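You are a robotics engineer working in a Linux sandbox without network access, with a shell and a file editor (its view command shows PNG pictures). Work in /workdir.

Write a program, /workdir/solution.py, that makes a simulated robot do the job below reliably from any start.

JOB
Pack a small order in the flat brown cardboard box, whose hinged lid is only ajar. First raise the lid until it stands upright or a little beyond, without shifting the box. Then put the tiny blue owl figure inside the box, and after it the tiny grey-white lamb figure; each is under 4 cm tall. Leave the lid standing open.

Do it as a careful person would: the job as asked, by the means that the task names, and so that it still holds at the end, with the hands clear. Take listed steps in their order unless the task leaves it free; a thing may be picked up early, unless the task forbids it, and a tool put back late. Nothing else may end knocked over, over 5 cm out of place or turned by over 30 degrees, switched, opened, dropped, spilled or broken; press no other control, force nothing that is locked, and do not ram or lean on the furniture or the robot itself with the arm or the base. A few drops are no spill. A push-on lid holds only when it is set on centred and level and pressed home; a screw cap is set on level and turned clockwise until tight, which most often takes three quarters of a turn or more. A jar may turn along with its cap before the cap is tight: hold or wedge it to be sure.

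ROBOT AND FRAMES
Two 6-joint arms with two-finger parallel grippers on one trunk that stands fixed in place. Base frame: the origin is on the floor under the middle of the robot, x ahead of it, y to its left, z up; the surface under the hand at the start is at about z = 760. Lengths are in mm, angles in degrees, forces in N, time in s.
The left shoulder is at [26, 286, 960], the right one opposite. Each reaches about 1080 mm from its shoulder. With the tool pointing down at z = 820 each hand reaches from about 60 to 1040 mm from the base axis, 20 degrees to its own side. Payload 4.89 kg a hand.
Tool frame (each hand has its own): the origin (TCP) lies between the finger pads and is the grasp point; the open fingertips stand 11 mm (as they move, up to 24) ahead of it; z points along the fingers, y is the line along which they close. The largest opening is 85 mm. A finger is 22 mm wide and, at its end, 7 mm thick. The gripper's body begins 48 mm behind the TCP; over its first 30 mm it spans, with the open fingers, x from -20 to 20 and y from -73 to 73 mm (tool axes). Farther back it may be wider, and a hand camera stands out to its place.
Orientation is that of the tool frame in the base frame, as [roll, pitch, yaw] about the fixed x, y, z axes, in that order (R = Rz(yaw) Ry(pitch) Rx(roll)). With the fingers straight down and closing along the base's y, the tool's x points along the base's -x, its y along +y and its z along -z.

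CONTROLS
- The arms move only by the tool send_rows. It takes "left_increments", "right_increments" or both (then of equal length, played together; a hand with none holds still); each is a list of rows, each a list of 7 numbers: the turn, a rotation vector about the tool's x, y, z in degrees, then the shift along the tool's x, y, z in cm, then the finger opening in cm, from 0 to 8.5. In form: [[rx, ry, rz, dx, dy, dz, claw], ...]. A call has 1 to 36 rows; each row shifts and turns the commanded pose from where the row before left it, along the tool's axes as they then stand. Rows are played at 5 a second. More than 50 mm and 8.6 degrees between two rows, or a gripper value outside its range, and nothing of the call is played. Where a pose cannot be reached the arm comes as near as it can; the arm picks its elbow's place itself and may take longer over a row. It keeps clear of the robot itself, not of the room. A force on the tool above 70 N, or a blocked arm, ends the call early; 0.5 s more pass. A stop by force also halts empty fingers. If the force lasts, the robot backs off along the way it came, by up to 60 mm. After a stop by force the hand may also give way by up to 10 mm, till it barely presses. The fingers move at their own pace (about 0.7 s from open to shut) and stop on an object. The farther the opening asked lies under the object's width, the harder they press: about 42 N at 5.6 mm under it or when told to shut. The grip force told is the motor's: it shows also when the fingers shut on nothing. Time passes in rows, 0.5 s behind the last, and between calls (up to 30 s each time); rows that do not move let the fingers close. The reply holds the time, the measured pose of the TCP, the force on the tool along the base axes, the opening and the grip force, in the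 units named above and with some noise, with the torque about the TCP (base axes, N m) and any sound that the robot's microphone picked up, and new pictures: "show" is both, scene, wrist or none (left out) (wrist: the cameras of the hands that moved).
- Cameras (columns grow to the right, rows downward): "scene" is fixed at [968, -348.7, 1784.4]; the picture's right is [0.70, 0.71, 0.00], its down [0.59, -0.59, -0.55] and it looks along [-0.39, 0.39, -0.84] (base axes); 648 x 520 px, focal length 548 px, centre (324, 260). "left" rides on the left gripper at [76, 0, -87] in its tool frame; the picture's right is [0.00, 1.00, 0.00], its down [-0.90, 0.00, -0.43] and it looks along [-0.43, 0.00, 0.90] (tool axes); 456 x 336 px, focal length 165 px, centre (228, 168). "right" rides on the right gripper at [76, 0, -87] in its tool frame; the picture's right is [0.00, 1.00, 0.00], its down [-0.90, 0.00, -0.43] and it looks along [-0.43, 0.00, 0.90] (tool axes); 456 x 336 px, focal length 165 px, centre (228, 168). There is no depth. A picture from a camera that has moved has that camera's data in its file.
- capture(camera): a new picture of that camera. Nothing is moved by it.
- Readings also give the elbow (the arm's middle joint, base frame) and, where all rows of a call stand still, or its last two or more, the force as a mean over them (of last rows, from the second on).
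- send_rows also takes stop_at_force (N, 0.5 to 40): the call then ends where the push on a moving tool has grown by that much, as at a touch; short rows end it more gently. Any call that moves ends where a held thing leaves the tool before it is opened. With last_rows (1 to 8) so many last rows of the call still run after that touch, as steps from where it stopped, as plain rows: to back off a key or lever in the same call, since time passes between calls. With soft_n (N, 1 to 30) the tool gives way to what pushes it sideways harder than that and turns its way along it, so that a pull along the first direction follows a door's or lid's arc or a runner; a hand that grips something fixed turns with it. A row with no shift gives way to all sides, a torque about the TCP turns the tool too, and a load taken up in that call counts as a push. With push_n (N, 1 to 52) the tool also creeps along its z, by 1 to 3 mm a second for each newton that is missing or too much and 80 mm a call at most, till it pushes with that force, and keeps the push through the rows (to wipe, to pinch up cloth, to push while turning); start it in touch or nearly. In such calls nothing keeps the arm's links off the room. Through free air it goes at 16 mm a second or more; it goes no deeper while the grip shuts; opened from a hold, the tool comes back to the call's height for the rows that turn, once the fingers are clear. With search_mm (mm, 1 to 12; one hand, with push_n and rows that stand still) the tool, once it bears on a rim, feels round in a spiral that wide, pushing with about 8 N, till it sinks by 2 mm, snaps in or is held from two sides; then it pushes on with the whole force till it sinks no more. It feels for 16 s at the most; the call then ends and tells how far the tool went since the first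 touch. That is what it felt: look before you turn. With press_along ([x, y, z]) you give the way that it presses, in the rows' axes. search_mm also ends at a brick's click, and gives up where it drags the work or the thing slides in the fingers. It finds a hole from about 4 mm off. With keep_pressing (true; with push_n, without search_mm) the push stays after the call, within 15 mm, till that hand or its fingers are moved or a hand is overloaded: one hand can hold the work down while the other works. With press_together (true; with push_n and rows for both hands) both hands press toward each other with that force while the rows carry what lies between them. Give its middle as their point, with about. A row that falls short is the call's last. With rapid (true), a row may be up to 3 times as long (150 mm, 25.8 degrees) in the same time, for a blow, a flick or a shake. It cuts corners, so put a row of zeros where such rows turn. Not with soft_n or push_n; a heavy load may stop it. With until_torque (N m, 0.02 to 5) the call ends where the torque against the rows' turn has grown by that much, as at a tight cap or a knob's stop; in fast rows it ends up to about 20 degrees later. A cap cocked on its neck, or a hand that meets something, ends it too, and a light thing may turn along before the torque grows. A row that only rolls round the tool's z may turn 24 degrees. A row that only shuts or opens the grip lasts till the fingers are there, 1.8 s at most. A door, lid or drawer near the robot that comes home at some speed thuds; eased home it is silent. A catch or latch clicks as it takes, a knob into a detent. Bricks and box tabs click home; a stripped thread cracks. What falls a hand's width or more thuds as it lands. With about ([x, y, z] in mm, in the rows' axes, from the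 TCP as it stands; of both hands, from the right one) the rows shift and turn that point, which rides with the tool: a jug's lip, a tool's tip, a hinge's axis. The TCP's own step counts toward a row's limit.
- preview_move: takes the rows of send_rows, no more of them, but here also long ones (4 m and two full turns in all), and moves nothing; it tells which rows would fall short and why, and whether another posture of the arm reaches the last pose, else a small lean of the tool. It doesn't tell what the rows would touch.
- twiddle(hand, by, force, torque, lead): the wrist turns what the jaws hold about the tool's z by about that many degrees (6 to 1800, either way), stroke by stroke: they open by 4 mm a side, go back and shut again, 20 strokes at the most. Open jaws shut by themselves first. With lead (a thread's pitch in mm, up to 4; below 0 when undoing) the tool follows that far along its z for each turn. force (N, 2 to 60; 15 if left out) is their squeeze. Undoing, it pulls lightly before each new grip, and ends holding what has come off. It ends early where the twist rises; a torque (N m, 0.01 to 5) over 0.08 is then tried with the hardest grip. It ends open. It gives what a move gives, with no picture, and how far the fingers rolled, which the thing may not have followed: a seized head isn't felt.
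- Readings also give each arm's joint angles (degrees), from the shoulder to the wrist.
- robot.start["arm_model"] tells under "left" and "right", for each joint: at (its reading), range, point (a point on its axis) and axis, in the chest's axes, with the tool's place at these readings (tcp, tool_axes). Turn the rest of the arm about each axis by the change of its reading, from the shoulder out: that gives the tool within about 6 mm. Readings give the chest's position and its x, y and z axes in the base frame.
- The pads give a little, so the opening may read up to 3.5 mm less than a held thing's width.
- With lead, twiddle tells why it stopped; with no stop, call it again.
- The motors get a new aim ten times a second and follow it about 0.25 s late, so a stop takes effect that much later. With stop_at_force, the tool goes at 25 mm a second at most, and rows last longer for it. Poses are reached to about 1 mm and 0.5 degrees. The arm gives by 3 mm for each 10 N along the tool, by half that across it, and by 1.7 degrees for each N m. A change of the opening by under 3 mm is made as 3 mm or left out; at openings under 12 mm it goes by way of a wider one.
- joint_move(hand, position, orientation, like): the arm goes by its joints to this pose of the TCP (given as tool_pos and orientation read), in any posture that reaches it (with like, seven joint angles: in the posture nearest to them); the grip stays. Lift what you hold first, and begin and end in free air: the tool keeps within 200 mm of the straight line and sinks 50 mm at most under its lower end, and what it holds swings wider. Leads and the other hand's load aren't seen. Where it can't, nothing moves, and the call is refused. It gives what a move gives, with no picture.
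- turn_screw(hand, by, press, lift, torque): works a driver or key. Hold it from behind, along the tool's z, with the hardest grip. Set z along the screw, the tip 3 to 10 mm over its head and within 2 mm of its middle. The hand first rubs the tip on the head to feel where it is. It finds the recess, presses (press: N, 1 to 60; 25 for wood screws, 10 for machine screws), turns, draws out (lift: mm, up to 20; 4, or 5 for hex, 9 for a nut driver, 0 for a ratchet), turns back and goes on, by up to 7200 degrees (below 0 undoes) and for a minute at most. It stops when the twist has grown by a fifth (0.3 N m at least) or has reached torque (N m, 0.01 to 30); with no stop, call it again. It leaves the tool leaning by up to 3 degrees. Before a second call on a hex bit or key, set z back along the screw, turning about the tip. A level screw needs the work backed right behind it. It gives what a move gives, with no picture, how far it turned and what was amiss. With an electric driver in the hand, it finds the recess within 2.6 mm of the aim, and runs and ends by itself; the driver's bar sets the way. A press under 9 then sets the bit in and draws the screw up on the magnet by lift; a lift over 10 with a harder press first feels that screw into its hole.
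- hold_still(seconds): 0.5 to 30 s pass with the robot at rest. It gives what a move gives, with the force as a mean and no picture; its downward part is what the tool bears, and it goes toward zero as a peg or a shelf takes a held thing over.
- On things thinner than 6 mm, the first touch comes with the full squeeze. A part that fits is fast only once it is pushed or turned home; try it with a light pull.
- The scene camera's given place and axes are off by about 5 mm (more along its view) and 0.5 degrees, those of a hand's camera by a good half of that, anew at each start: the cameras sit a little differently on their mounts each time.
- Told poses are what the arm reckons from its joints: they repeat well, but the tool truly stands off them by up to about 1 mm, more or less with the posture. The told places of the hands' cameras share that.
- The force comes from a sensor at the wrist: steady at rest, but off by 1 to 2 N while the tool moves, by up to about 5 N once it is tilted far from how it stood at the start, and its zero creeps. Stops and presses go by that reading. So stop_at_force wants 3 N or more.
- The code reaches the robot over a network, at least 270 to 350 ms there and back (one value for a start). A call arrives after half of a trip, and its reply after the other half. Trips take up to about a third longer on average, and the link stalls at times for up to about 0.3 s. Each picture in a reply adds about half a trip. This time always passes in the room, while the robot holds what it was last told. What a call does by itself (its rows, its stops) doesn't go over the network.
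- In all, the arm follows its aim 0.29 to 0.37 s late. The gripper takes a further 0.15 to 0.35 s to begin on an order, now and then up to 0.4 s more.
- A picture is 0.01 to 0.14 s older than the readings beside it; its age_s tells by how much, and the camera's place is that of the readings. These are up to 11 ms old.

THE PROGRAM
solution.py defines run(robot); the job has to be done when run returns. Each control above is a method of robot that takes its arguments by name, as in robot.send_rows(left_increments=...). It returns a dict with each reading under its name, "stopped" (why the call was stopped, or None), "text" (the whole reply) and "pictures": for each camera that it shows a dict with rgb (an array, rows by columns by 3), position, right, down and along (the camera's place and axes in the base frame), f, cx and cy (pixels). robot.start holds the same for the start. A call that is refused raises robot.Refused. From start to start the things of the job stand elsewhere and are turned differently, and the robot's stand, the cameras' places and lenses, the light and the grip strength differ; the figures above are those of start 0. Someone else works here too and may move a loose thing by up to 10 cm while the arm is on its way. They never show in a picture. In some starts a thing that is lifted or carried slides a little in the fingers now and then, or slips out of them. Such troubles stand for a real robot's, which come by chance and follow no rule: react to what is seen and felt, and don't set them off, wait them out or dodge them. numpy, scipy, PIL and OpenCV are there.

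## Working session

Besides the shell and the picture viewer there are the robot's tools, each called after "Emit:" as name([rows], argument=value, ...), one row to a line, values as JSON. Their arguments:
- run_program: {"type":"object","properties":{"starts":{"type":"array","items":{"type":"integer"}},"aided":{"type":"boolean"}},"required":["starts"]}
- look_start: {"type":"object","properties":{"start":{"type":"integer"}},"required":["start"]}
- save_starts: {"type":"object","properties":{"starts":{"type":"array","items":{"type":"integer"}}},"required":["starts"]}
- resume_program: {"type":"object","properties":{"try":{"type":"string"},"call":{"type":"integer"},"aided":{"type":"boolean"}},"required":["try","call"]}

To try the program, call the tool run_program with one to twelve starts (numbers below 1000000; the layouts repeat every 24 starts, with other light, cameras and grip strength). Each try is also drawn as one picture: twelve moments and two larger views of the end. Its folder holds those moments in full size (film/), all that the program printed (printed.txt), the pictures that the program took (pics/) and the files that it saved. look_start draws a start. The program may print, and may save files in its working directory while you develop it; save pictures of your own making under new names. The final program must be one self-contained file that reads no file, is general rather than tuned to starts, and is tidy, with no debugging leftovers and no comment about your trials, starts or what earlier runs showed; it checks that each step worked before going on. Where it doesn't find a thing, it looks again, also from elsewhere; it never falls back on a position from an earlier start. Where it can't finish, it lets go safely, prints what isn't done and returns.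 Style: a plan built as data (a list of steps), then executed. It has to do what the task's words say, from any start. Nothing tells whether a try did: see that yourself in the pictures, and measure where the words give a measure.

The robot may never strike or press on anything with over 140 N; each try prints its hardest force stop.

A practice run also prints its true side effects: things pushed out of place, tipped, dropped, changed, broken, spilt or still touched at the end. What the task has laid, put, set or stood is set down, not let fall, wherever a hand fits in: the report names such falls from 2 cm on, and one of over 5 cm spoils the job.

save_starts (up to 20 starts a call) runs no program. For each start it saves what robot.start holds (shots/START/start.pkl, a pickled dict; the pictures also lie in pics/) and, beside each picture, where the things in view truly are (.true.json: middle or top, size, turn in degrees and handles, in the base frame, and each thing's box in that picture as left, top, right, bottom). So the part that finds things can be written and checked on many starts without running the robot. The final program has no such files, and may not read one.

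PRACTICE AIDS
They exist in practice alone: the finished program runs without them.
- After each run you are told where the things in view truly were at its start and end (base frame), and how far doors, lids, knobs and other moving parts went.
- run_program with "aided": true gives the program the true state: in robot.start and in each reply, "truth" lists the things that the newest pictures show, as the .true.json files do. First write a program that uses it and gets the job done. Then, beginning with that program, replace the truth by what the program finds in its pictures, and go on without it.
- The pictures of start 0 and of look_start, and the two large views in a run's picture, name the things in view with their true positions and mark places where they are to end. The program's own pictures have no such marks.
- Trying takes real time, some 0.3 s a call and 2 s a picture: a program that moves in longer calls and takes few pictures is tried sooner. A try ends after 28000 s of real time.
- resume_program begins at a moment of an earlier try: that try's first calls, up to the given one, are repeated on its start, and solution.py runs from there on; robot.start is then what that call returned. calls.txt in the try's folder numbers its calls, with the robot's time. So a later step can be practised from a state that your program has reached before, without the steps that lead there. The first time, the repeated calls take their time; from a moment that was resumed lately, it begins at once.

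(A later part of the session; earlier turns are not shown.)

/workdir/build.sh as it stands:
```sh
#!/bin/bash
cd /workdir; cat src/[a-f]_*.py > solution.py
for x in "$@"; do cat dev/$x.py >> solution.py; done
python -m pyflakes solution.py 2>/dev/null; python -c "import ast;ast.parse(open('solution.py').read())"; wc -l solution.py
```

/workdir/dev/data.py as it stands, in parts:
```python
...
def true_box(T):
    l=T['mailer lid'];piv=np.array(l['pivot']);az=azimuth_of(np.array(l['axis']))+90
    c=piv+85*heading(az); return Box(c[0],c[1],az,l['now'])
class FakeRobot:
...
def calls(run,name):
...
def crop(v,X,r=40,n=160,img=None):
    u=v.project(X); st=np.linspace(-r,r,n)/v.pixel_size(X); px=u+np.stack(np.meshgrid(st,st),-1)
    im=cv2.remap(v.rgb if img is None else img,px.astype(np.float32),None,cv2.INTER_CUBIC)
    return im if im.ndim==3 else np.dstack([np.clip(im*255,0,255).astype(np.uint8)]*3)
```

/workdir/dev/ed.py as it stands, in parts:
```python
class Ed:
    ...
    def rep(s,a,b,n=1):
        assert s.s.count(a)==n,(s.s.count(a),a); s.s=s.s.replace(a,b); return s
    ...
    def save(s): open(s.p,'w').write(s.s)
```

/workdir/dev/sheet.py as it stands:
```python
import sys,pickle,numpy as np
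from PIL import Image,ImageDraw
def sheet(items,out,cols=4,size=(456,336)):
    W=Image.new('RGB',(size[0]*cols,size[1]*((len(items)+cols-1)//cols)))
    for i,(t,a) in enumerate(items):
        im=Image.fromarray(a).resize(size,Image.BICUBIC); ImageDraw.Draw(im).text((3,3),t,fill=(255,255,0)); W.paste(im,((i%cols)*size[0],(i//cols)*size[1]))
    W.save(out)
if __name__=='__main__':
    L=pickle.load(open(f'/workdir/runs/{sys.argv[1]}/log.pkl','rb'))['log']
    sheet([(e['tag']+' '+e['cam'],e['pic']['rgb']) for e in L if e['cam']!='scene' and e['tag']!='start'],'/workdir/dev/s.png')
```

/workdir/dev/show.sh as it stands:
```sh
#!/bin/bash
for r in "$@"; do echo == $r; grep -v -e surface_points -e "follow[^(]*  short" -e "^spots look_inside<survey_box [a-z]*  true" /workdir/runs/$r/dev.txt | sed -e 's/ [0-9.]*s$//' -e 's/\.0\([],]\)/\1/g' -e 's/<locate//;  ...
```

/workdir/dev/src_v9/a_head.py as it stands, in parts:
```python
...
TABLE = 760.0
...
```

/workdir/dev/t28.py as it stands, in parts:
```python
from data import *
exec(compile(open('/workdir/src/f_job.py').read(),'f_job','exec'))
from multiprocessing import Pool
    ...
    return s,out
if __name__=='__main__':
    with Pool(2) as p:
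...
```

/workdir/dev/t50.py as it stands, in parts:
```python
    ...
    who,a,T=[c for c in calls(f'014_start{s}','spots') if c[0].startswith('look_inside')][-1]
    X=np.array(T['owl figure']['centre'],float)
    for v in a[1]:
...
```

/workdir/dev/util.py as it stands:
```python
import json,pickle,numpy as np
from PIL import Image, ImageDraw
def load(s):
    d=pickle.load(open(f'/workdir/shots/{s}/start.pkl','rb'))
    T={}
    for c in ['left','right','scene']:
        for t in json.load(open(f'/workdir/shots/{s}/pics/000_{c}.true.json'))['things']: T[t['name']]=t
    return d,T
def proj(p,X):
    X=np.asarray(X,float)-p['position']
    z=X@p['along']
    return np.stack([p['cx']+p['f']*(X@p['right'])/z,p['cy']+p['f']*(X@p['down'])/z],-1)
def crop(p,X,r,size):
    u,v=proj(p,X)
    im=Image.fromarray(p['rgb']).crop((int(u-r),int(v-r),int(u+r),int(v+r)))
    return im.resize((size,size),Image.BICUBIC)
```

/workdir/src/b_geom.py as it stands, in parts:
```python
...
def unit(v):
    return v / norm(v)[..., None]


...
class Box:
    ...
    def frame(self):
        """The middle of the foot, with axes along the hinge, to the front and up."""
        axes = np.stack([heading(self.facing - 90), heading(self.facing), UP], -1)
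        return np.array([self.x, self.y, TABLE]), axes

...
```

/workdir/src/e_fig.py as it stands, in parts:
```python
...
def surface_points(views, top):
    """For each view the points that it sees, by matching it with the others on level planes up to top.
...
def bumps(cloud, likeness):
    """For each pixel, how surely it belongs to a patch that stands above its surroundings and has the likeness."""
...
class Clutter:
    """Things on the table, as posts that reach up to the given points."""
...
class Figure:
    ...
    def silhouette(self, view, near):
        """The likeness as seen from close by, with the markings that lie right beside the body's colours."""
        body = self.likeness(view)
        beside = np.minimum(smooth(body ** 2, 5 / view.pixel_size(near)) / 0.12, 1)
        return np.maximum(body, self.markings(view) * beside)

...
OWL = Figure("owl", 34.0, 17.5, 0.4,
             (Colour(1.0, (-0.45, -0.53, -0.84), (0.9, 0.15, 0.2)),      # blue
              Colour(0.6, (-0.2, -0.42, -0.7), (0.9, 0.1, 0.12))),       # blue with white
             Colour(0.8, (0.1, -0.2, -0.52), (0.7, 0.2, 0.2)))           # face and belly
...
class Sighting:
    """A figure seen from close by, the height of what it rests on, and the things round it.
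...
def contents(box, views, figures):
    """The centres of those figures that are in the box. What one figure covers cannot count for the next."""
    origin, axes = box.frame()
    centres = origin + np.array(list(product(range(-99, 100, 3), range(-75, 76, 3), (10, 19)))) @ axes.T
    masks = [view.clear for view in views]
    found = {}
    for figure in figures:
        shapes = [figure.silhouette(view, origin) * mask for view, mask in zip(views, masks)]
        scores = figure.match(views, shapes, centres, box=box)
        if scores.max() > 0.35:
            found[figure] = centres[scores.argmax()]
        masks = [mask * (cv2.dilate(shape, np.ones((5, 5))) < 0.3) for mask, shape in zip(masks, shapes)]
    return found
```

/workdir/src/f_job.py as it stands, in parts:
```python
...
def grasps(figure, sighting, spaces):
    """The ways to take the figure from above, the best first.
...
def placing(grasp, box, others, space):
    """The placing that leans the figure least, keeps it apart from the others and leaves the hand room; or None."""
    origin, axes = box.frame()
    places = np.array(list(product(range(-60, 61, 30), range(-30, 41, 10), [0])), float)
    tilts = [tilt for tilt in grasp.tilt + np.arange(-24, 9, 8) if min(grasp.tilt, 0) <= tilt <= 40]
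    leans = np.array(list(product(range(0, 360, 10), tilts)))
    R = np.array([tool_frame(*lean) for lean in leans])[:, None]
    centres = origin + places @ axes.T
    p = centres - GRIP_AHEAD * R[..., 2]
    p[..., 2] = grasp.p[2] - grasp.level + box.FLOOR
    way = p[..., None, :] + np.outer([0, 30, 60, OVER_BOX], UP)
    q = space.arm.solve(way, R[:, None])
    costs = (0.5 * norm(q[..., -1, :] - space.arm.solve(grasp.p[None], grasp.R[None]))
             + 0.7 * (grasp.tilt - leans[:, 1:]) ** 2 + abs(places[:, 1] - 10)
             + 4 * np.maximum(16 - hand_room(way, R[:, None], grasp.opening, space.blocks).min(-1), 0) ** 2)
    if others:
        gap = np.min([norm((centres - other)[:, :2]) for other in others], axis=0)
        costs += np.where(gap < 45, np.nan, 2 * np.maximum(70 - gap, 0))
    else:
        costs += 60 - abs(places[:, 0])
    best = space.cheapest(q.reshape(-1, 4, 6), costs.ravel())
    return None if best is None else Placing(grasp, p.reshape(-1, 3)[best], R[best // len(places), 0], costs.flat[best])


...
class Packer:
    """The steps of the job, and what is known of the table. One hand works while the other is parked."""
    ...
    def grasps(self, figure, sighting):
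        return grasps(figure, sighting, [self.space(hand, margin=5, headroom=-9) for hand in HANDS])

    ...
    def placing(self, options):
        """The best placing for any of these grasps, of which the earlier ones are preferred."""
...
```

View /tmp/a.png

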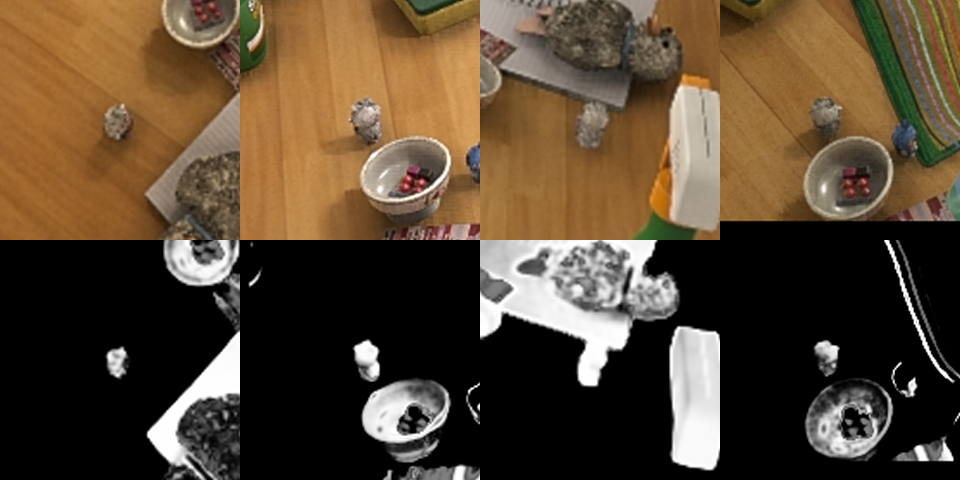

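```bash
cd /workdir; cat dev/ed.py; python - <<'E'
import sys; sys.path.insert(0,'dev')
from ed import Ed
e=Ed('src/f_job.py')
e.rep("""             + 0.7 * (grasp.tilt - leans[:, 1:]) ** 2 + abs(places[:, 1] - 10)
""","""             + 0.7 * (grasp.tilt - leans[:, 1:]) ** 2 + 300 * (leans[:, 1:] < 0) + abs(places[:, 1] - 10)
""")
e.save()
e=Ed('src/e_fig.py')
e.rep("scores.max() > 0.35","scores.max() > 0.42")
e.save()
E
tail -c 120 src/e_fig.py | cat -A | tail -5
cd dev; cat > t59.py <<'E'
from data import *
exec(compile(open('/workdir/src/f_job.py').read(),'f_job','exec'))
from multiprocessing import Pool
def job_(s):
    d,T=load(s); job=Packer(FakeRobot(d)); out=[]; rng=np.random.default_rng(s)
    b=true_box(T); job.box=replace(b,lid=101.); o_,A=job.box.frame()
    owl=np.array(T['owl figure']['centre'],float)
    # wall points, nearest side to the owl
    for name,loc,along in (('front',(rng.uniform(-90,90),85+10),0),('back',(rng.uniform(-90,90),-85-10),0),('l',(-120,rng.uniform(-70,70)),1),('r',(120,rng.uniform(-70,70)),1)):
        n=np.array([0,np.sign(loc[1]),0]) if along==0 else np.array([np.sign(loc[0]),0,0])
        if (A@n)@unit(owl-o_)<0.3: continue
        for gap in (0,8):
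            c=o_+A@(np.array([*loc,9.])+gap*n); sg=Sighting(c,A[:,along],1,1,TABLE,Clutter()); best={}
            t0=time.time()
            for g in job.grasps(OWL,sg): best.setdefault((g.hand,g.tilt),g)
            t1=time.time()
            try: o=job.placing(best.values()); g=o.grasp
            except Trouble: out.append(f'{name}{gap}:FAIL{len(best)}'); continue
            out.append(f'{name}{gap}:{g.hand[0]}{g.tilt}/{g.opening:.0f}({t1-t0:.0f}+{time.time()-t1:.0f}s)')
    return s,out
if __name__=='__main__':
    with Pool(2) as p:
        for s,o in p.map(job_,range(24)): print(s,*o)
E
time python t59.py; python t28.py | grep -e '-25' -e '-10' -e FAIL
```

```text
class Ed:
    def __init__(s,name): s.p='/workdir/'+name; s.s=open(s.p).read()
    def rep(s,a,b,n=1):
        assert s.s.count(a)==n,(s.s.count(a),a); s.s=s.s.replace(a,b); return s
    def between(s,a,b,new):
        i=s.s.index(a); j=s.s.index(b,i); s.s=s.s[:i]+new+s.s[j:]; return s
    def save(s): open(s.p,'w').write(s.s)
   masks = [mask * (cv2.dilate(shape, np.ones((5, 5))) < 0.3) for mask, shape in zip(masks, shapes)]$
    return found$
$
$
0 back0:FAIL0 back8:FAIL0 r0:l40/66(1+0s) r8:l40/66(1+1s)
1 back0:FAIL0 back8:FAIL0
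2 back0:FAIL0 back8:FAIL0 l0:r15/50(1+0s) l8:r15/66(1+0s)
3 back0:FAIL0 back8:FAIL0 l0:r15/50(1+0s) l8:r15/66(1+0s)
4 l0:r15/50(1+0s) l8:r15/66(1+1s)
5 back0:FAIL0 back8:FAIL0
6 front0:r15/50(1+0s) front8:l15/66(1+0s) l0:l25/66(1+1s) l8:r15/66(1+0s)
7 front0:l15/50(1+0s) front8:r15/66(1+0s)
8 front0:l15/50(1+0s) front8:r15/66(1+0s) r0:r15/50(1+0s) r8:l15/66(1+0s)
9 front0:l5/50(1+0s) front8:r15/66(1+0s)
10 back0:FAIL0 back8:FAIL0 l0:r15/50(1+0s) l8:r15/66(1+1s)
11 back0:FAIL0 back8:FAIL0 l0:r5/50(1+0s) l8:r15/66(1+0s)
12 front0:r15/50(1+0s) front8:l15/66(1+0s) l0:r15/66(1+0s) l8:r15/66(1+0s)
13 r0:l15/66(1+0s) r8:l15/66(1+0s)
14 back0:FAIL0 back8:FAIL0 l0:r5/50(1+0s) l8:r15/66(1+0s)
15 back0:FAIL0 back8:FAIL0 l0:r5/50(1+0s) l8:r15/66(1+0s)
16 front0:r15/50(1+0s) front8:l15/66(1+0s) l0:r40/66(1+1s) l8:r40/66(1+1s)
17 l0:l15/50(1+0s) l8:r15/66(1+0s)
18 r0:l40/66(1+1s) r8:l40/66(1+1s)
19 front0:l15/50(1+0s) front8:r15/66(1+0s) r0:l40/66(1+1s) r8:l40/66(1+1s)
20 back0:FAIL0 back8:FAIL0 r0:r15/50(1+0s) r8:r33/66(1+1s)
21 back0:FAIL0 back8:FAIL0 l0:r5/50(1+0s) l8:r15/66(1+0s)
22 front0:l15/50(1+0s) front8:l15/66(1+1s) r0:l15/50(1+0s) r8:l5/66(1+2s)
23 front0:l15/50(1+0s) front8:r15/66(1+0s) r0:r40/66(1+1s) r8:r33/66(1+1s)
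real	0m52.776s
user	1m32.426s
sys	0m6.611s
```

```bash
cd /workdir; cp -r src dev/src_v10; ./build.sh logger dropper; awk 'length>120' solution.py | head -3 | cut -c1-100
```

```text
1523 solution.py
        if f.f_code.co_name in('survey_box','look_inside','confirm_box','pick','last_look','find_box
    _LOG.append(dict(tag=_who(),cam=camera,pic=r['pictures'][camera],T=dict(_T),seen=[t['name'] for 
    return f'{_r([b.x,b.y,b.facing,b.lid],1)} sup {s:.2f}'+(f' err {_r([b.x-t.x,b.y-t.y,(b.facing-t.
```

Emit:
run_program(starts=[69,70,71,72], aided=true)

```text
start 69: the program ran to its end; ended at 852 s after 405 calls; force stops 0; side effects: none; picture: runs/015_start69/film.png
truly, at the start (base frame, mm): mailer lid middle [331.0, -151.0, 857.0], turned to 23.6 degrees (shut 0.0, open 115.0); owl figure middle [869.0, 32.0, 777.0], turned -148.0 degrees; lamb figure middle [908.0, -36.0, 779.0], turned 173.0 degrees; flamingo pencil pouch flap middle [640.0, 172.0, 773.0], turned to -0.0 degrees (shut 0.0, open 40.0); flamingo pencil pouch zip slider middle [696.0, 269.0, 785.0], slid to 0.0 (shut 0.0, open 209.0); gem painting kit middle [717.0, 111.0, 770.0], turned -90.0 degrees; wrapped leopard purse middle [702.0, 238.0, 772.0], turned -90.0 degrees; square highlighter middle [691.0, 288.0, 767.0], turned 88.0 degrees; square highlighter middle [681.0, 301.0, 767.0], turned 87.0 degrees; toy brick box middle [659.0, 348.0, 775.0], turned -170.0 degrees; highlighter cap middle [726.0, 298.0, 769.0], turned 87.0 degrees; highlighter cap middle [739.0, 286.0, 769.0], turned 88.0 degrees; beaded pen middle [781.0, 170.0, 773.0], turned -108.0 degrees; satin pouch middle [761.0, 130.0, 762.0], turned -90.0 degrees
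truly, at the end (base frame, mm): mailer lid middle [350.0, -49.0, 914.0], turned to 101.6 degrees (shut 0.0, open 115.0); owl figure middle [302.0, -152.0, 771.0], turned 10.0 degrees; mailer box top [331.0, -149.0, 762.0], turned -11.0 degrees; lamb figure middle [362.0, -167.0, 772.0], turned 121.0 degrees; flamingo pencil pouch flap middle [661.0, 171.0, 776.0], turned to -0.0 degrees (shut 0.0, open 40.0); flamingo pencil pouch zip slider middle [735.0, 256.0, 789.0], slid to 0.0 (shut 0.0, open 209.0); wrapped leopard purse middle [702.0, 237.0, 772.0], turned -90.0 degrees; square highlighter middle [691.0, 288.0, 767.0], turned 88.0 degrees; square highlighter middle [681.0, 301.0, 767.0], turned 87.0 degrees; gem painting kit middle [727.0, 93.0, 770.0], turned -99.0 degrees; toy brick box middle [659.0, 348.0, 775.0], turned -170.0 degrees; highlighter cap middle [726.0, 298.0, 769.0], turned 87.0 degrees; highlighter cap middle [739.0, 286.0, 769.0], turned 88.0 degrees; satin pouch middle [761.0, 130.0, 762.0], turned -90.0 degrees; beaded pen middle [783.0, 169.0, 773.0], turned -108.0 degrees
truly, parts that move: mailer lid turns from 0 (shut) to 115 (open) degrees: 23.6 at the start, 23.6 to 101.6 on the way, 101.6 at the end; flamingo pencil pouch flap turns from 0 (shut) to 40 (open) degrees: -0 at the start, -0 to -0 on the way, -0 at the end; flamingo pencil pouch zip slider slides from 0 (shut) to 209 (open) mm: 0 at the start, 0 to 0 on the way, 0 at the end; postal scale tare button slides from 0 (shut) to 2 (open) mm: -0 at the start, -0 to -0 on the way, -0 at the end; mesh zip pouch flap turns from 0 (shut) to 40 (open) degrees: -0 at the start, -0 to -0 on the way, -0 at the end; mesh zip pouch zip slider slides from 0 (shut) to 181 (open)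 mm: 0 at the start, 0 to 0 on the way, 0 at the end; small spray bottle trigger turns from 0 (shut) to 20 (open) degrees: -0 at the start, -0 to -0 on the way, -0 at the end; start key slides from 0 (shut) to 2 (open) mm: -0 at the start, -0 to -0 on the way, -0 at the end
Trouble while trying to put the owl in the box: dev drop
The owl has slipped out of the fingers.
Trouble while trying to put the owl in the box: dev drop
The owl has slipped out of the fingers.
Trouble while trying to put the owl in the box: dev drop
The owl has slipped out of the fingers.
Trouble while trying to put the lamb in the box: dev drop
The lamb has slipped out of the fingers.
Trouble while trying to put the lamb in the box: dev drop
The lamb has slipped out of the fingers.
Trouble while trying to put the lamb in the box: dev drop
The lamb has slipped out of the fingers.
The order is packed.

start 70: the program ran to its end; ended at 869 s after 407 calls; force stops 0; side effects: none; picture: runs/015_start70/film.png
truly, at the start (base frame, mm): mailer lid middle [560.0, -209.0, 857.0], turned to 23.6 degrees (shut 0.0, open 115.0); owl figure middle [869.0, 32.0, 777.0], turned -148.0 degrees; lamb figure middle [917.0, -85.0, 779.0], turned -93.0 degrees; postal scale tare button middle [524.0, -465.0, 779.0], slid to -0.0 (shut 0.0, open 2.0); postal scale middle [610.0, -410.0, 769.0], turned -90.0 degrees; bead cup middle [590.0, -610.0, 803.0], turned -90.0 degrees; mailer box middle [560.0, -211.0, 790.0], turned -178.0 degrees
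truly, at the end (base frame, mm): mailer lid middle [564.0, -311.0, 914.0], turned to 100.3 degrees (shut 0.0, open 115.0); owl figure middle [549.0, -202.0, 771.0], turned -135.0 degrees; mailer box top [560.0, -211.0, 762.0], turned -178.0 degrees; lamb figure middle [620.0, -193.0, 772.0], turned 126.0 degrees; postal scale tare button middle [524.0, -465.0, 779.0], slid to -0.0 (shut 0.0, open 2.0); postal scale middle [610.0, -410.0, 769.0], turned -90.0 degrees; bead cup middle [590.0, -610.0, 803.0], turned -90.0 degrees; mailer box middle [560.0, -211.0, 790.0], turned -178.0 degrees
truly, parts that move: mailer lid turns from 0 (shut) to 115 (open) degrees: 23.6 at the start, 23.6 to 100.3 on the way, 100.3 at the end; postal scale tare button slides from 0 (shut) to 2 (open) mm: -0 at the start, -0 to -0 on the way, -0 at the end; flamingo pencil pouch flap turns from 0 (shut) to 40 (open) degrees: -0 at the start, -0 to -0 on the way, -0 at the end; mesh zip pouch flap turns from 0 (shut) to 40 (open) degrees: -0 at the start, -0 to -0 on the way, -0 at the end; mesh zip pouch zip slider slides from 0 (shut) to 181 (open) mm: 0 at the start, 0 to 0 on the way, 0 at the end; flamingo pencil pouch zip slider slides from 0 (shut) to 209 (open) mm: 0 at the start, 0 to 0 on the way, 0 at the end; small spray bottle trigger turns from 0 (shut) to 20 (open) degrees: -0 at the start, -0 to -0 on the way, -0 at the end
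Trouble while trying to put the owl in the box: dev drop
The owl has slipped out of the fingers.
Trouble while trying to put the owl in the box: dev drop
The owl has slipped out of the fingers.
Trouble while trying to put the owl in the box: dev drop
The owl has slipped out of the fingers.
Trouble while trying to put the owl in the box: the left arm was stopped: stopped in row 12 (left hand): the held thing left the tool; the commanded pose is now the measured one
The owl has slipped out of the fingers.
Trouble while trying to put the lamb in the box: dev drop
The lamb has slipped out of the fingers.
Trouble while trying to put the lamb in the box: dev drop
The lamb has slipped out of the fingers.
Trouble while trying to put the lamb in the box: dev drop
The lamb has slipped out of the fingers.
Trouble while trying to put the lamb in the box: the left arm was stopped: stopped in row 8 (left hand): the held thing left the tool; the commanded pose is now the measured one
The lamb has slipped out of the fingers.
The order is packed.

start 71: the program ran to its end; ended at 954 s after 464 calls; force stops 0; side effects: owl figure was let fall 4 cm into its place; picture: runs/015_start71/film.png
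truly, at the start (base frame, mm): mailer lid middle [443.0, -107.0, 857.0], turned to 23.6 degrees (shut 0.0, open 115.0); owl figure middle [869.0, 82.0, 777.0], turned -148.0 degrees; lamb figure middle [960.0, -34.0, 779.0], turned 130.0 degrees; flamingo pencil pouch flap middle [640.0, 222.0, 773.0], turned to -0.0 degrees (shut 0.0, open 40.0); gem painting kit middle [717.0, 161.0, 770.0], turned -90.0 degrees; wrapped leopard purse middle [702.0, 288.0, 772.0], turned -90.0 degrees
truly, at the end (base frame, mm): mailer lid middle [373.0, -179.0, 914.0], turned to 100.1 degrees (shut 0.0, open 115.0); owl figure middle [758.0, 228.0, 772.0], turned -140.0 degrees; mailer box top [442.0, -108.0, 762.0], turned 136.0 degrees; lamb figure middle [960.0, -34.0, 779.0], turned 130.0 degrees; flamingo pencil pouch flap middle [641.0, 217.0, 773.0], turned to -0.0 degrees (shut 0.0, open 40.0); gem painting kit middle [729.0, 171.0, 772.0], turned -81.0 degrees; wrapped leopard purse middle [701.0, 290.0, 772.0], turned -91.0 degrees
truly, parts that move: mailer lid turns from 0 (shut) to 115 (open) degrees: 23.6 at the start, 23.6 to 100.1 on the way, 100.1 at the end; flamingo pencil pouch flap turns from 0 (shut) to 40 (open) degrees: -0 at the start, -0 to -0 on the way, -0 at the end; mesh zip pouch flap turns from 0 (shut) to 40 (open) degrees: -0 at the start, -0 to -0 on the way, -0 at the end; postal scale tare button slides from 0 (shut) to 2 (open) mm: -0 at the start, -0 to -0 on the way, -0 at the end; small spray bottle trigger turns from 0 (shut) to 20 (open) degrees: -0 at the start, -0 to -0 on the way, -0 at the end; mesh zip pouch zip slider slides from 0 (shut) to 181 (open) mm: 0 at the start, 0 to 0 on the way, 0 at the end; flamingo pencil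 pouch zip slider slides from 0 (shut) to 209 (open) mm: 0 at the start, 0 to 0 on the way, 0 at the end
Trouble while trying to put the owl in the box: dev drop
The owl has slipped out of the fingers.
Trouble while trying to put the owl in the box: the owl is not in sight
Trouble while trying to put the owl in the box: the fingers missed the owl
Trouble while trying to put the owl in the box: the left arm was stopped: stopped in row 5 (left hand): the held thing left the tool; the commanded pose is now the measured one
The owl has slipped out of the fingers.
Trouble while trying to put the owl in the box: the left arm was stopped: stopped in row 3 (left hand): the held thing left the tool; the commanded pose is now the measured one
The owl has slipped out of the fingers.
Trouble while trying to put the owl in the box: the owl is not in sight
Trouble while trying to put the owl in the box: the owl is not in sight
Trouble while trying to put the owl in the box: the owl is not in sight
Trouble while trying to put the owl in the box: the owl is not in sight
Trouble while trying to put the owl in the box: the fingers missed the owl
Trouble while trying to put the owl in the box: the owl is not in sight
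Trouble while trying to put the owl in the box: the owl is not in sight
Not done: put the owl in the box; put the lamb in the box

start 72: the program ran to its end; ended at 968 s after 421 calls; force stops 0; side effects: none; picture: runs/015_start72/film.png
truly, at the start (base frame, mm): mailer lid middle [388.0, -19.0, 857.0], turned to 23.6 degrees (shut 0.0, open 115.0); owl figure middle [919.0, 82.0, 777.0], turned -148.0 degrees; lamb figure middle [977.0, 7.0, 779.0], turned -130.0 degrees; flamingo pencil pouch flap middle [690.0, 222.0, 773.0], turned to -0.0 degrees (shut 0.0, open 40.0); gem painting kit middle [767.0, 160.0, 770.0], turned -90.0 degrees; wrapped leopard purse middle [752.0, 288.0, 772.0], turned -90.0 degrees; square highlighter middle [741.0, 338.0, 767.0], turned 88.0 degrees; square highlighter middle [731.0, 350.0, 767.0], turned 87.0 degrees
truly, at the end (base frame, mm): mailer lid middle [488.0, -45.0, 914.0], turned to 101.4 degrees (shut 0.0, open 115.0); owl figure middle [370.0, -43.0, 771.0], turned 104.0 degrees; mailer box top [390.0, -19.0, 762.0], turned -105.0 degrees; lamb figure middle [408.0, 4.0, 772.0], turned 115.0 degrees; flamingo pencil pouch flap middle [687.0, 220.0, 773.0], turned to -0.0 degrees (shut 0.0, open 40.0); flamingo pencil pouch zip slider middle [739.0, 319.0, 784.0], slid to 0.0 (shut 0.0, open 209.0); gem painting kit middle [768.0, 160.0, 770.0], turned -90.0 degrees; wrapped leopard purse middle [752.0, 288.0, 772.0], turned -90.0 degrees; square highlighter middle [741.0, 338.0, 767.0], turned 87.0 degrees; square highlighter middle [731.0, 350.0, 767.0], turned 87.0 degrees
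truly, parts that move: mailer lid turns from 0 (shut) to 115 (open) degrees: 23.6 at the start, 23.6 to 101.4 on the way, 101.4 at the end; flamingo pencil pouch flap turns from 0 (shut) to 40 (open) degrees: -0 at the start, -0 to -0 on the way, -0 at the end; postal scale tare button slides from 0 (shut) to 2 (open) mm: -0 at the start, -0 to -0 on the way, -0 at the end; mesh zip pouch flap turns from 0 (shut) to 40 (open) degrees: -0 at the start, -0 to -0 on the way, -0 at the end; mesh zip pouch zip slider slides from 0 (shut) to 181 (open) mm: 0 at the start, 0 to 0 on the way, 0 at the end; flamingo pencil pouch zip slider slides from 0 (shut) to 209 (open) mm: 0 at the start, 0 to 0 on the way, 0 at the end; small spray bottle trigger turns from 0 (shut) to 20 (open) degrees: -0 at the start, -0 to -0 on the way, -0 at the end; notebook cover turns from 0 (shut) to 180 (open) degrees: 180 at the start, 180 to 180 on the way, 180 at the end
Trouble while trying to put the owl in the box: dev drop
The owl has slipped out of the fingers.
Trouble while trying to put the owl in the box: dev drop
The owl has slipped out of the fingers.
Trouble while trying to put the owl in the box: dev drop
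The owl has slipped out of the fingers.
Trouble while trying to put the lamb in the box: dev drop
The lamb has slipped out of the fingers.
Trouble while trying to put the lamb in the box: dev drop
The lamb has slipped out of the fingers.
Trouble while trying to put the lamb in the box: dev drop
The lamb has slipped out of the fingers.
Trouble while trying to put the lamb in the box: the right arm was stopped: stopped in row 5 (right hand): the held thing left the tool; the commanded pose is now the measured one
The lamb has slipped out of the fingers.
The order is packed.
```

```bash
cd /workdir; dev/show.sh 015_start71 | grep -v -e "^refit" -e "^box_shift" | head -90 | cut -c1-150
```

```text
== 015_start71
shut right 0.0
spots guesses owl 0.82@[860, 78, 778] 0.43@[772, -374, 778] 0.40@[844, 138, 768] true [869, 82, 777] tilt 0
guess 0 [860, 78, 778]
spots locate owl 0.77@[868, 78, 778] 0.49@[788, 182, 768] 0.43@[852, 138, 768] true [869, 82, 777] tilt 0
fit_figure locate owl [865.8, 80.8, 786] axis [0, 0, 1] 0.84 true [869, 82, 777] tilt 0
examine locate [865.8, 80.8, 781] score 0.84 contrast 0.80 level 761.3 n 1465
placing left tilt 5 az -170.0 [866.6, 80.9, 791.2] -> ([469, -128, 792], 90, 5.0) room 15.0
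fit_figure last_look owl [870, 79.2, 781] axis [0, 0, 1] 0.88 true [869, 82, 777] tilt 0
shut left 17.3
shut left 0.0
DROPPED at [776, 220, 859]
contents look_inside  true [758, 232, 772] tilt 93 true [960, -34, 779] tilt 0
spots guesses owl 1.23@[744, 222, 790] 0.43@[784, -374, 778] 0.41@[824, 110, 790] true [758, 232, 772] tilt 93
guess 0 [744, 222, 790]
spots locate owl 0.75@[752, 230, 790] 0.39@[772, 274, 778] 0.37@[752, 314, 768] true [758, 232, 772] tilt 93
fit_figure locate owl [753.8, 231, 784.8] axis [-0.5, 0.9, 0] 0.36 true [758, 232, 772] tilt 93
examine locate [753.8, 231, 784.8] score 0.36 contrast 0.50 level 770.9 n 3424
guess 1 [775, 220, 859]
guess 2 [807, 173, 836]
spots locate owl 0.76@[755, 229, 778] 0.37@[851, 141, 778] 0.37@[863, 185, 778] true [758, 232, 772] tilt 93
fit_figure locate owl [756.9, 228.5, 783.9] axis [-0.7, 0.7, 0] 0.46 true [758, 232, 772] tilt 93
examine locate [756.9, 228.5, 783.9] score 0.46 contrast 0.47 level 768.0 n 2487
GUESSES MISSED
contents look_inside  true [758, 232, 772] tilt 93 true [960, -34, 779] tilt 0
spots guesses owl 1.16@[756, 238, 778] 0.42@[788, -366, 768] 0.42@[816, 278, 778] true [758, 232, 772] tilt 93
guess 0 [756, 238, 778]
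spots locate owl 0.72@[756, 230, 778] 0.43@[740, 310, 790] 0.42@[772, 274, 778] true [758, 232, 772] tilt 93
fit_figure locate owl [754.9, 230.7, 783.4] axis [-0.7, 0.7, 0] 0.36 true [758, 232, 772] tilt 93
examine locate [754.9, 230.7, 783.4] score 0.36 contrast 0.62 level 774.2 n 2123
placing left tilt 15 az 140.0 [756.9, 229, 801.2] -> ([433, -80, 789], -160, 15.0) room 17.0
fit_figure last_look owl [755.5, 230.1, 783.4] axis [-0.7, 0.7, 0] 0.79 true [758, 232, 772] tilt 93
shut left 0.0
contents look_inside  true [760, 234, 772] tilt 95 true [960, -34, 779] tilt 0
guess 0 [755, 231, 783]
spots locate owl 0.71@[759, 231, 778] 0.39@[879, 331, 768] 0.36@[759, 279, 790] true [760, 234, 772] tilt 95
fit_figure locate owl [757.4, 231.7, 785] axis [-0.9, 0.5, 0] 0.39 true [760, 234, 772] tilt 95
examine locate [757.4, 231.7, 785] score 0.39 contrast 0.40 level 769.7 n 3432
placing left tilt 15 az 150.0 [759.6, 230.4, 796.8] -> ([433, -79, 789], -160, 15.0) room 18.0
shut left 16.0
follow pick STOP short [-0.2, 0.2, -0.6] w 0.0
contents look_inside  true [757, 230, 772] tilt 95 true [960, -34, 779] tilt 0
spots guesses owl 1.13@[740, 222, 790] 0.42@[828, 290, 768] 0.42@[744, 314, 778] true [757, 230, 772] tilt 95
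guess 0 [740, 222, 790]
spots locate owl 0.69@[760, 226, 768] 0.36@[876, 326, 778] 0.35@[772, 274, 778] true [757, 230, 772] tilt 95
fit_figure locate owl [754.8, 227.9, 783.8] axis [-0.9, 0.5, 0] 0.36 true [757, 230, 772] tilt 95
examine locate [754.8, 227.9, 783.8] score 0.36 contrast 0.50 level 770.0 n 3200
placing left tilt 15 az 150.0 [757, 226.6, 797.1] -> ([433, -80, 789], -160, 15.0) room 16.0
shut left 12.0
follow pick STOP short [0.2, 0.9, -43.1] w 0.0
contents look_inside  true [756, 229, 772] tilt 94 true [960, -34, 779] tilt 0
spots guesses owl 0.90@[768, 226, 768] 0.78@[680, 110, 768] 0.77@[676, 150, 790] true [756, 229, 772] tilt 94
guess 0 [768, 226, 768]
spots locate owl 0.74@[756, 226, 778] 0.41@[880, 326, 768] 0.38@[868, 218, 768] true [756, 229, 772] tilt 94
fit_figure locate owl [754.4, 225.6, 781.1] axis [-0.7, 0.7, 0] 0.33 true [756, 229, 772] tilt 94
examine locate [754.4, 225.6, 781.1] score 0.33 contrast 0.60 level 772.4 n 2756
guess 1 [757, 226, 829]
guess 2 [757, 227, 818]
GUESSES MISSED
contents look_inside  true [756, 229, 772] tilt 94 true [960, -34, 779] tilt 0
spots guesses owl 0.90@[764, 226, 768] 0.78@[680, 110, 768] 0.72@[676, 150, 790] true [756, 229, 772] tilt 94
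guess 0 [764, 226, 768]
spots locate owl 0.77@[756, 226, 778] 0.40@[880, 326, 768] 0.39@[740, 314, 790] true [756, 229, 772] tilt 94
fit_figure locate owl [754.2, 226.3, 780.7] axis [-0.7, 0.7, 0] 0.35 true [756, 229, 772] tilt 94
examine locate [754.2, 226.3, 780.7] score 0.35 contrast 0.63 level 772.0 n 2790
guess 1 [757, 226, 829]
guess 2 [757, 227, 818]
GUESSES MISSED
contents look_inside  true [756, 229, 772] tilt 94 true [960, -34, 779] tilt 0
spots guesses owl 0.91@[764, 226, 768] 0.78@[680, 110, 768] 0.69@[676, 150, 790] true [756, 229, 772] tilt 94
guess 0 [764, 226, 768]
spots locate owl 0.73@[756, 226, 778] 0.41@[880, 326, 768] 0.38@[752, 314, 768] true [756, 229, 772] tilt 94
fit_figure locate owl [753.7, 226.2, 780.5] axis [-0.7, 0.7, 0] 0.34 true [756, 229, 772] tilt 94
examine locate [753.7, 226.2, 780.5] score 0.34 contrast 0.66 level 771.7 n 2856
guess 1 [757, 226, 829]
guess 2 [757, 227, 818]
GUESSES MISSED
contents look_inside  true [756, 229, 772] tilt 94 true [960, -34, 779] tilt 0
spots guesses owl 0.82@[764, 226, 768] 0.79@[672, 98, 778] 0.77@[712, 150, 790] true [756, 229, 772] tilt 94
guess 0 [764, 226, 768]
spots locate owl 0.73@[756, 226, 778] 0.42@[880, 326, 768] 0.36@[740, 314, 790] true [756, 229, 772] tilt 94
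fit_figure locate owl [753.4, 225.8, 783.9] axis [-0.7, 0.7, 0] 0.33 true [756, 229, 772] tilt 94
examine locate [753.4, 225.8, 783.9] score 0.33 contrast 0.62 level 775.1 n 2199
guess 1 [757, 226, 829]
guess 2 [757, 227, 818]
GUESSES MISSED
contents look_inside  true [756, 229, 772] tilt 94 true [960, -34, 779] tilt 0
spots guesses owl 0.88@[764, 226, 768] 0.78@[680, 110, 768] 0.73@[676, 150, 790] true [756, 229, 772] tilt 94
guess 0 [764, 226, 768]
spots locate owl 0.75@[756, 226, 778] 0.42@[880, 326, 768] 0.36@[868, 218, 768] true [756, 229, 772] tilt 94
```

```bash
cd /workdir/dev; cat > t60.py <<'E'
from data import *
C=calls('015_start71','examine')
rows=[]
for who,a,T in (C[1],C[3],C[6]):
    F,views,near,box=a; c=np.array(T['owl figure']['centre'],float)
    clouds=surface_points(views,85.)
    v=views[0]; sh=F.silhouette(v,near)*v.clear
    z=np.nan_to_num((clouds[0][...,2]-755)/50).astype(np.float32)
    rows.append(np.hstack([crop(views[0],c,60,220),crop(views[2],c,60,220),crop(v,c,60,220,sh.astype(np.float32)),crop(v,c,60,220,z),crop(v,c,60,220,bumps(clouds[0],sh).astype(np.float32))]))
cv2.imwrite('/tmp/a.png',np.vstack(rows)[...,::-1])
E
python t60.py
```

```text
(no output)
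```

View /tmp/a.png

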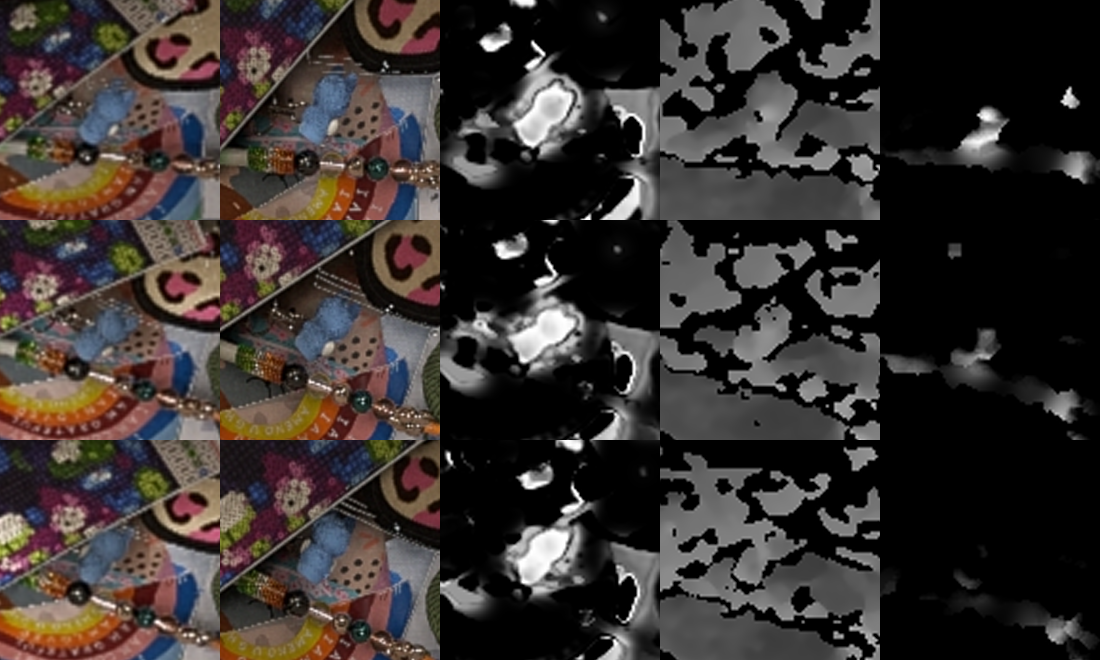

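```bash
cd /workdir/dev; cat closeset.py addclose.py run49.sh t49.py; python addclose.py 015_start69 015_start70 015_start71 015_start72; ls /tmp/close | wc -l
```

```text
from data import *
def samples(sel=None):
    for i,f in enumerate(sorted(glob.glob('/tmp/close/*.pkl'))):
        if sel is not None and i not in sel: continue
        d=pickle.load(open(f,'rb')); V=[]
        for x in d['V']:
            v=View.__new__(View); v.__dict__=x; V.append(v)
        d['V']=V; d['C']=[v.at_height(v.pixels(),z[...,None].astype(float)) for v,z in zip(V,d['C'])]
        d['fig']={'owl':OWL,'lamb':LAMB}[d['fig']]; d['box']=Box(*(d['box'] or (505,-137,257,100))); d['i']=i
        yield d
from data import *
n=len(glob.glob('/tmp/close/*.pkl'))
for run in sys.argv[1:]:
    seen=[]
    for who,a,T in calls(run,'examine'):
        t=T.get(a[0].name+' figure')
        key=np.r_[a[2][:2],t['centre'][:2]]
        if any(abs(key-k).max()<15 for k in seen): continue
        if norm(key[:2]-key[2:])>150 and any(abs(key-k)[:2].max()<40 for k in seen): continue
        seen.append(key); V=a[1]; C=surface_points(V,85.); box=a[3]
        for v in V: v.tone=np.float32(v.tone)
        pickle.dump(dict(run=run,fig=a[0].name,V=[v.__dict__ for v in V],C=[np.float32(c[...,2]) for c in C],near=a[2],box=(box.x,box.y,box.facing,box.lid),T=t),open(f'/tmp/close/{n:03d}.pkl','wb'))
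        if t['tilt']>20 and norm(key[:2]-key[2:])<60: print(n,run,a[0].name,t['centre'],t['tilt'],flush=True)
        n+=1
print(n)
export OMP_NUM_THREADS=1 OPENBLAS_NUM_THREADS=1; (python t49.py 0 > /tmp/o0 &  python t49.py 1 > /tmp/o1; wait); sort -n /tmp/o0 /tmp/o1 | sed 's/ [0-9.]*s$//' > /tmp/o
grep -v "t0 .*HIT" /tmp/o | grep HIT; echo; grep miss /tmp/o | awk '$7>0.25 || $5<100'; echo; grep "t0 .*HIT" /tmp/o | awk '{k=$2$(NF-2); n[k]++; if(!(k in m)||$7<m[k])m[k]=$7; s[k]+=$7; c[k]+=$9} END{for(k in n)print k,n[k],"min",m[k],"mean",s[k]/n[k],"col",c[k]/n[k]}'
from closeset import *
import data
from data import np
_fit=data.fit_figure; F=[]
def ff(*a,**k):
    o=_fit(*a,**k); F.append(o); return o
data.fit_figure=ff
def ax(a): return 'U' if a[2]>0.5 else int(round(azimuth_of(a)))
part=int(sys.argv[1])
for d in samples(range(part,2000,2)):
    data.surface_points=lambda v,t: d['C']
    t=np.array(d['T']['centre'],float); F.clear(); t0=time.time()
    s=data.examine(d['fig'],d['V'],d['near'],d['box'])
    e=s.centre-t
    print(d['i'],d['fig'].name,f"t{d['T']['tilt']} off {int(norm((t-d['near'])[:2]))}",'HIT ' if norm(e[:2])<20 else 'miss',f'{s.score:.2f} col {s.contrast:.2f}',np.round(e if norm(e[:2])<20 else s.centre).astype(int).tolist(),ax(s.axis),f'lev {s.level:.0f} {time.time()-t0:.1f}s',flush=True)
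136 015_start69 owl [677.0, -10.0, 768.0] 88
137 015_start69 owl [677.0, -10.0, 768.0] 88
138 015_start69 owl [646.0, 29.0, 768.0] 88
139 015_start69 owl [705.0, -19.0, 768.0] 87
143 015_start69 lamb [711.0, 10.0, 774.0] 93
144 015_start69 lamb [458.0, 175.0, 769.0] 88
147 015_start70 owl [697.0, 20.0, 770.0] 97
148 015_start70 owl [717.0, 54.0, 774.0] 94
150 015_start70 lamb [618.0, -4.0, 769.0] 87
151 015_start70 lamb [575.0, 229.0, 770.0] 85
152 015_start70 lamb [577.0, 132.0, 772.0] 104
154 015_start71 owl [758.0, 232.0, 772.0] 93
158 015_start72 owl [844.0, 166.0, 772.0] 85
159 015_start72 owl [719.0, 118.0, 774.0] 90
160 015_start72 owl [499.0, 289.0, 768.0] 88
162 015_start72 lamb [741.0, 115.0, 774.0] 97
163 015_start72 lamb [881.0, 205.0, 773.0] 85
164 015_start72 lamb [869.0, -89.0, 769.0] 88
165 015_start72 lamb [920.0, -20.0, 769.0] 88
166
166
```

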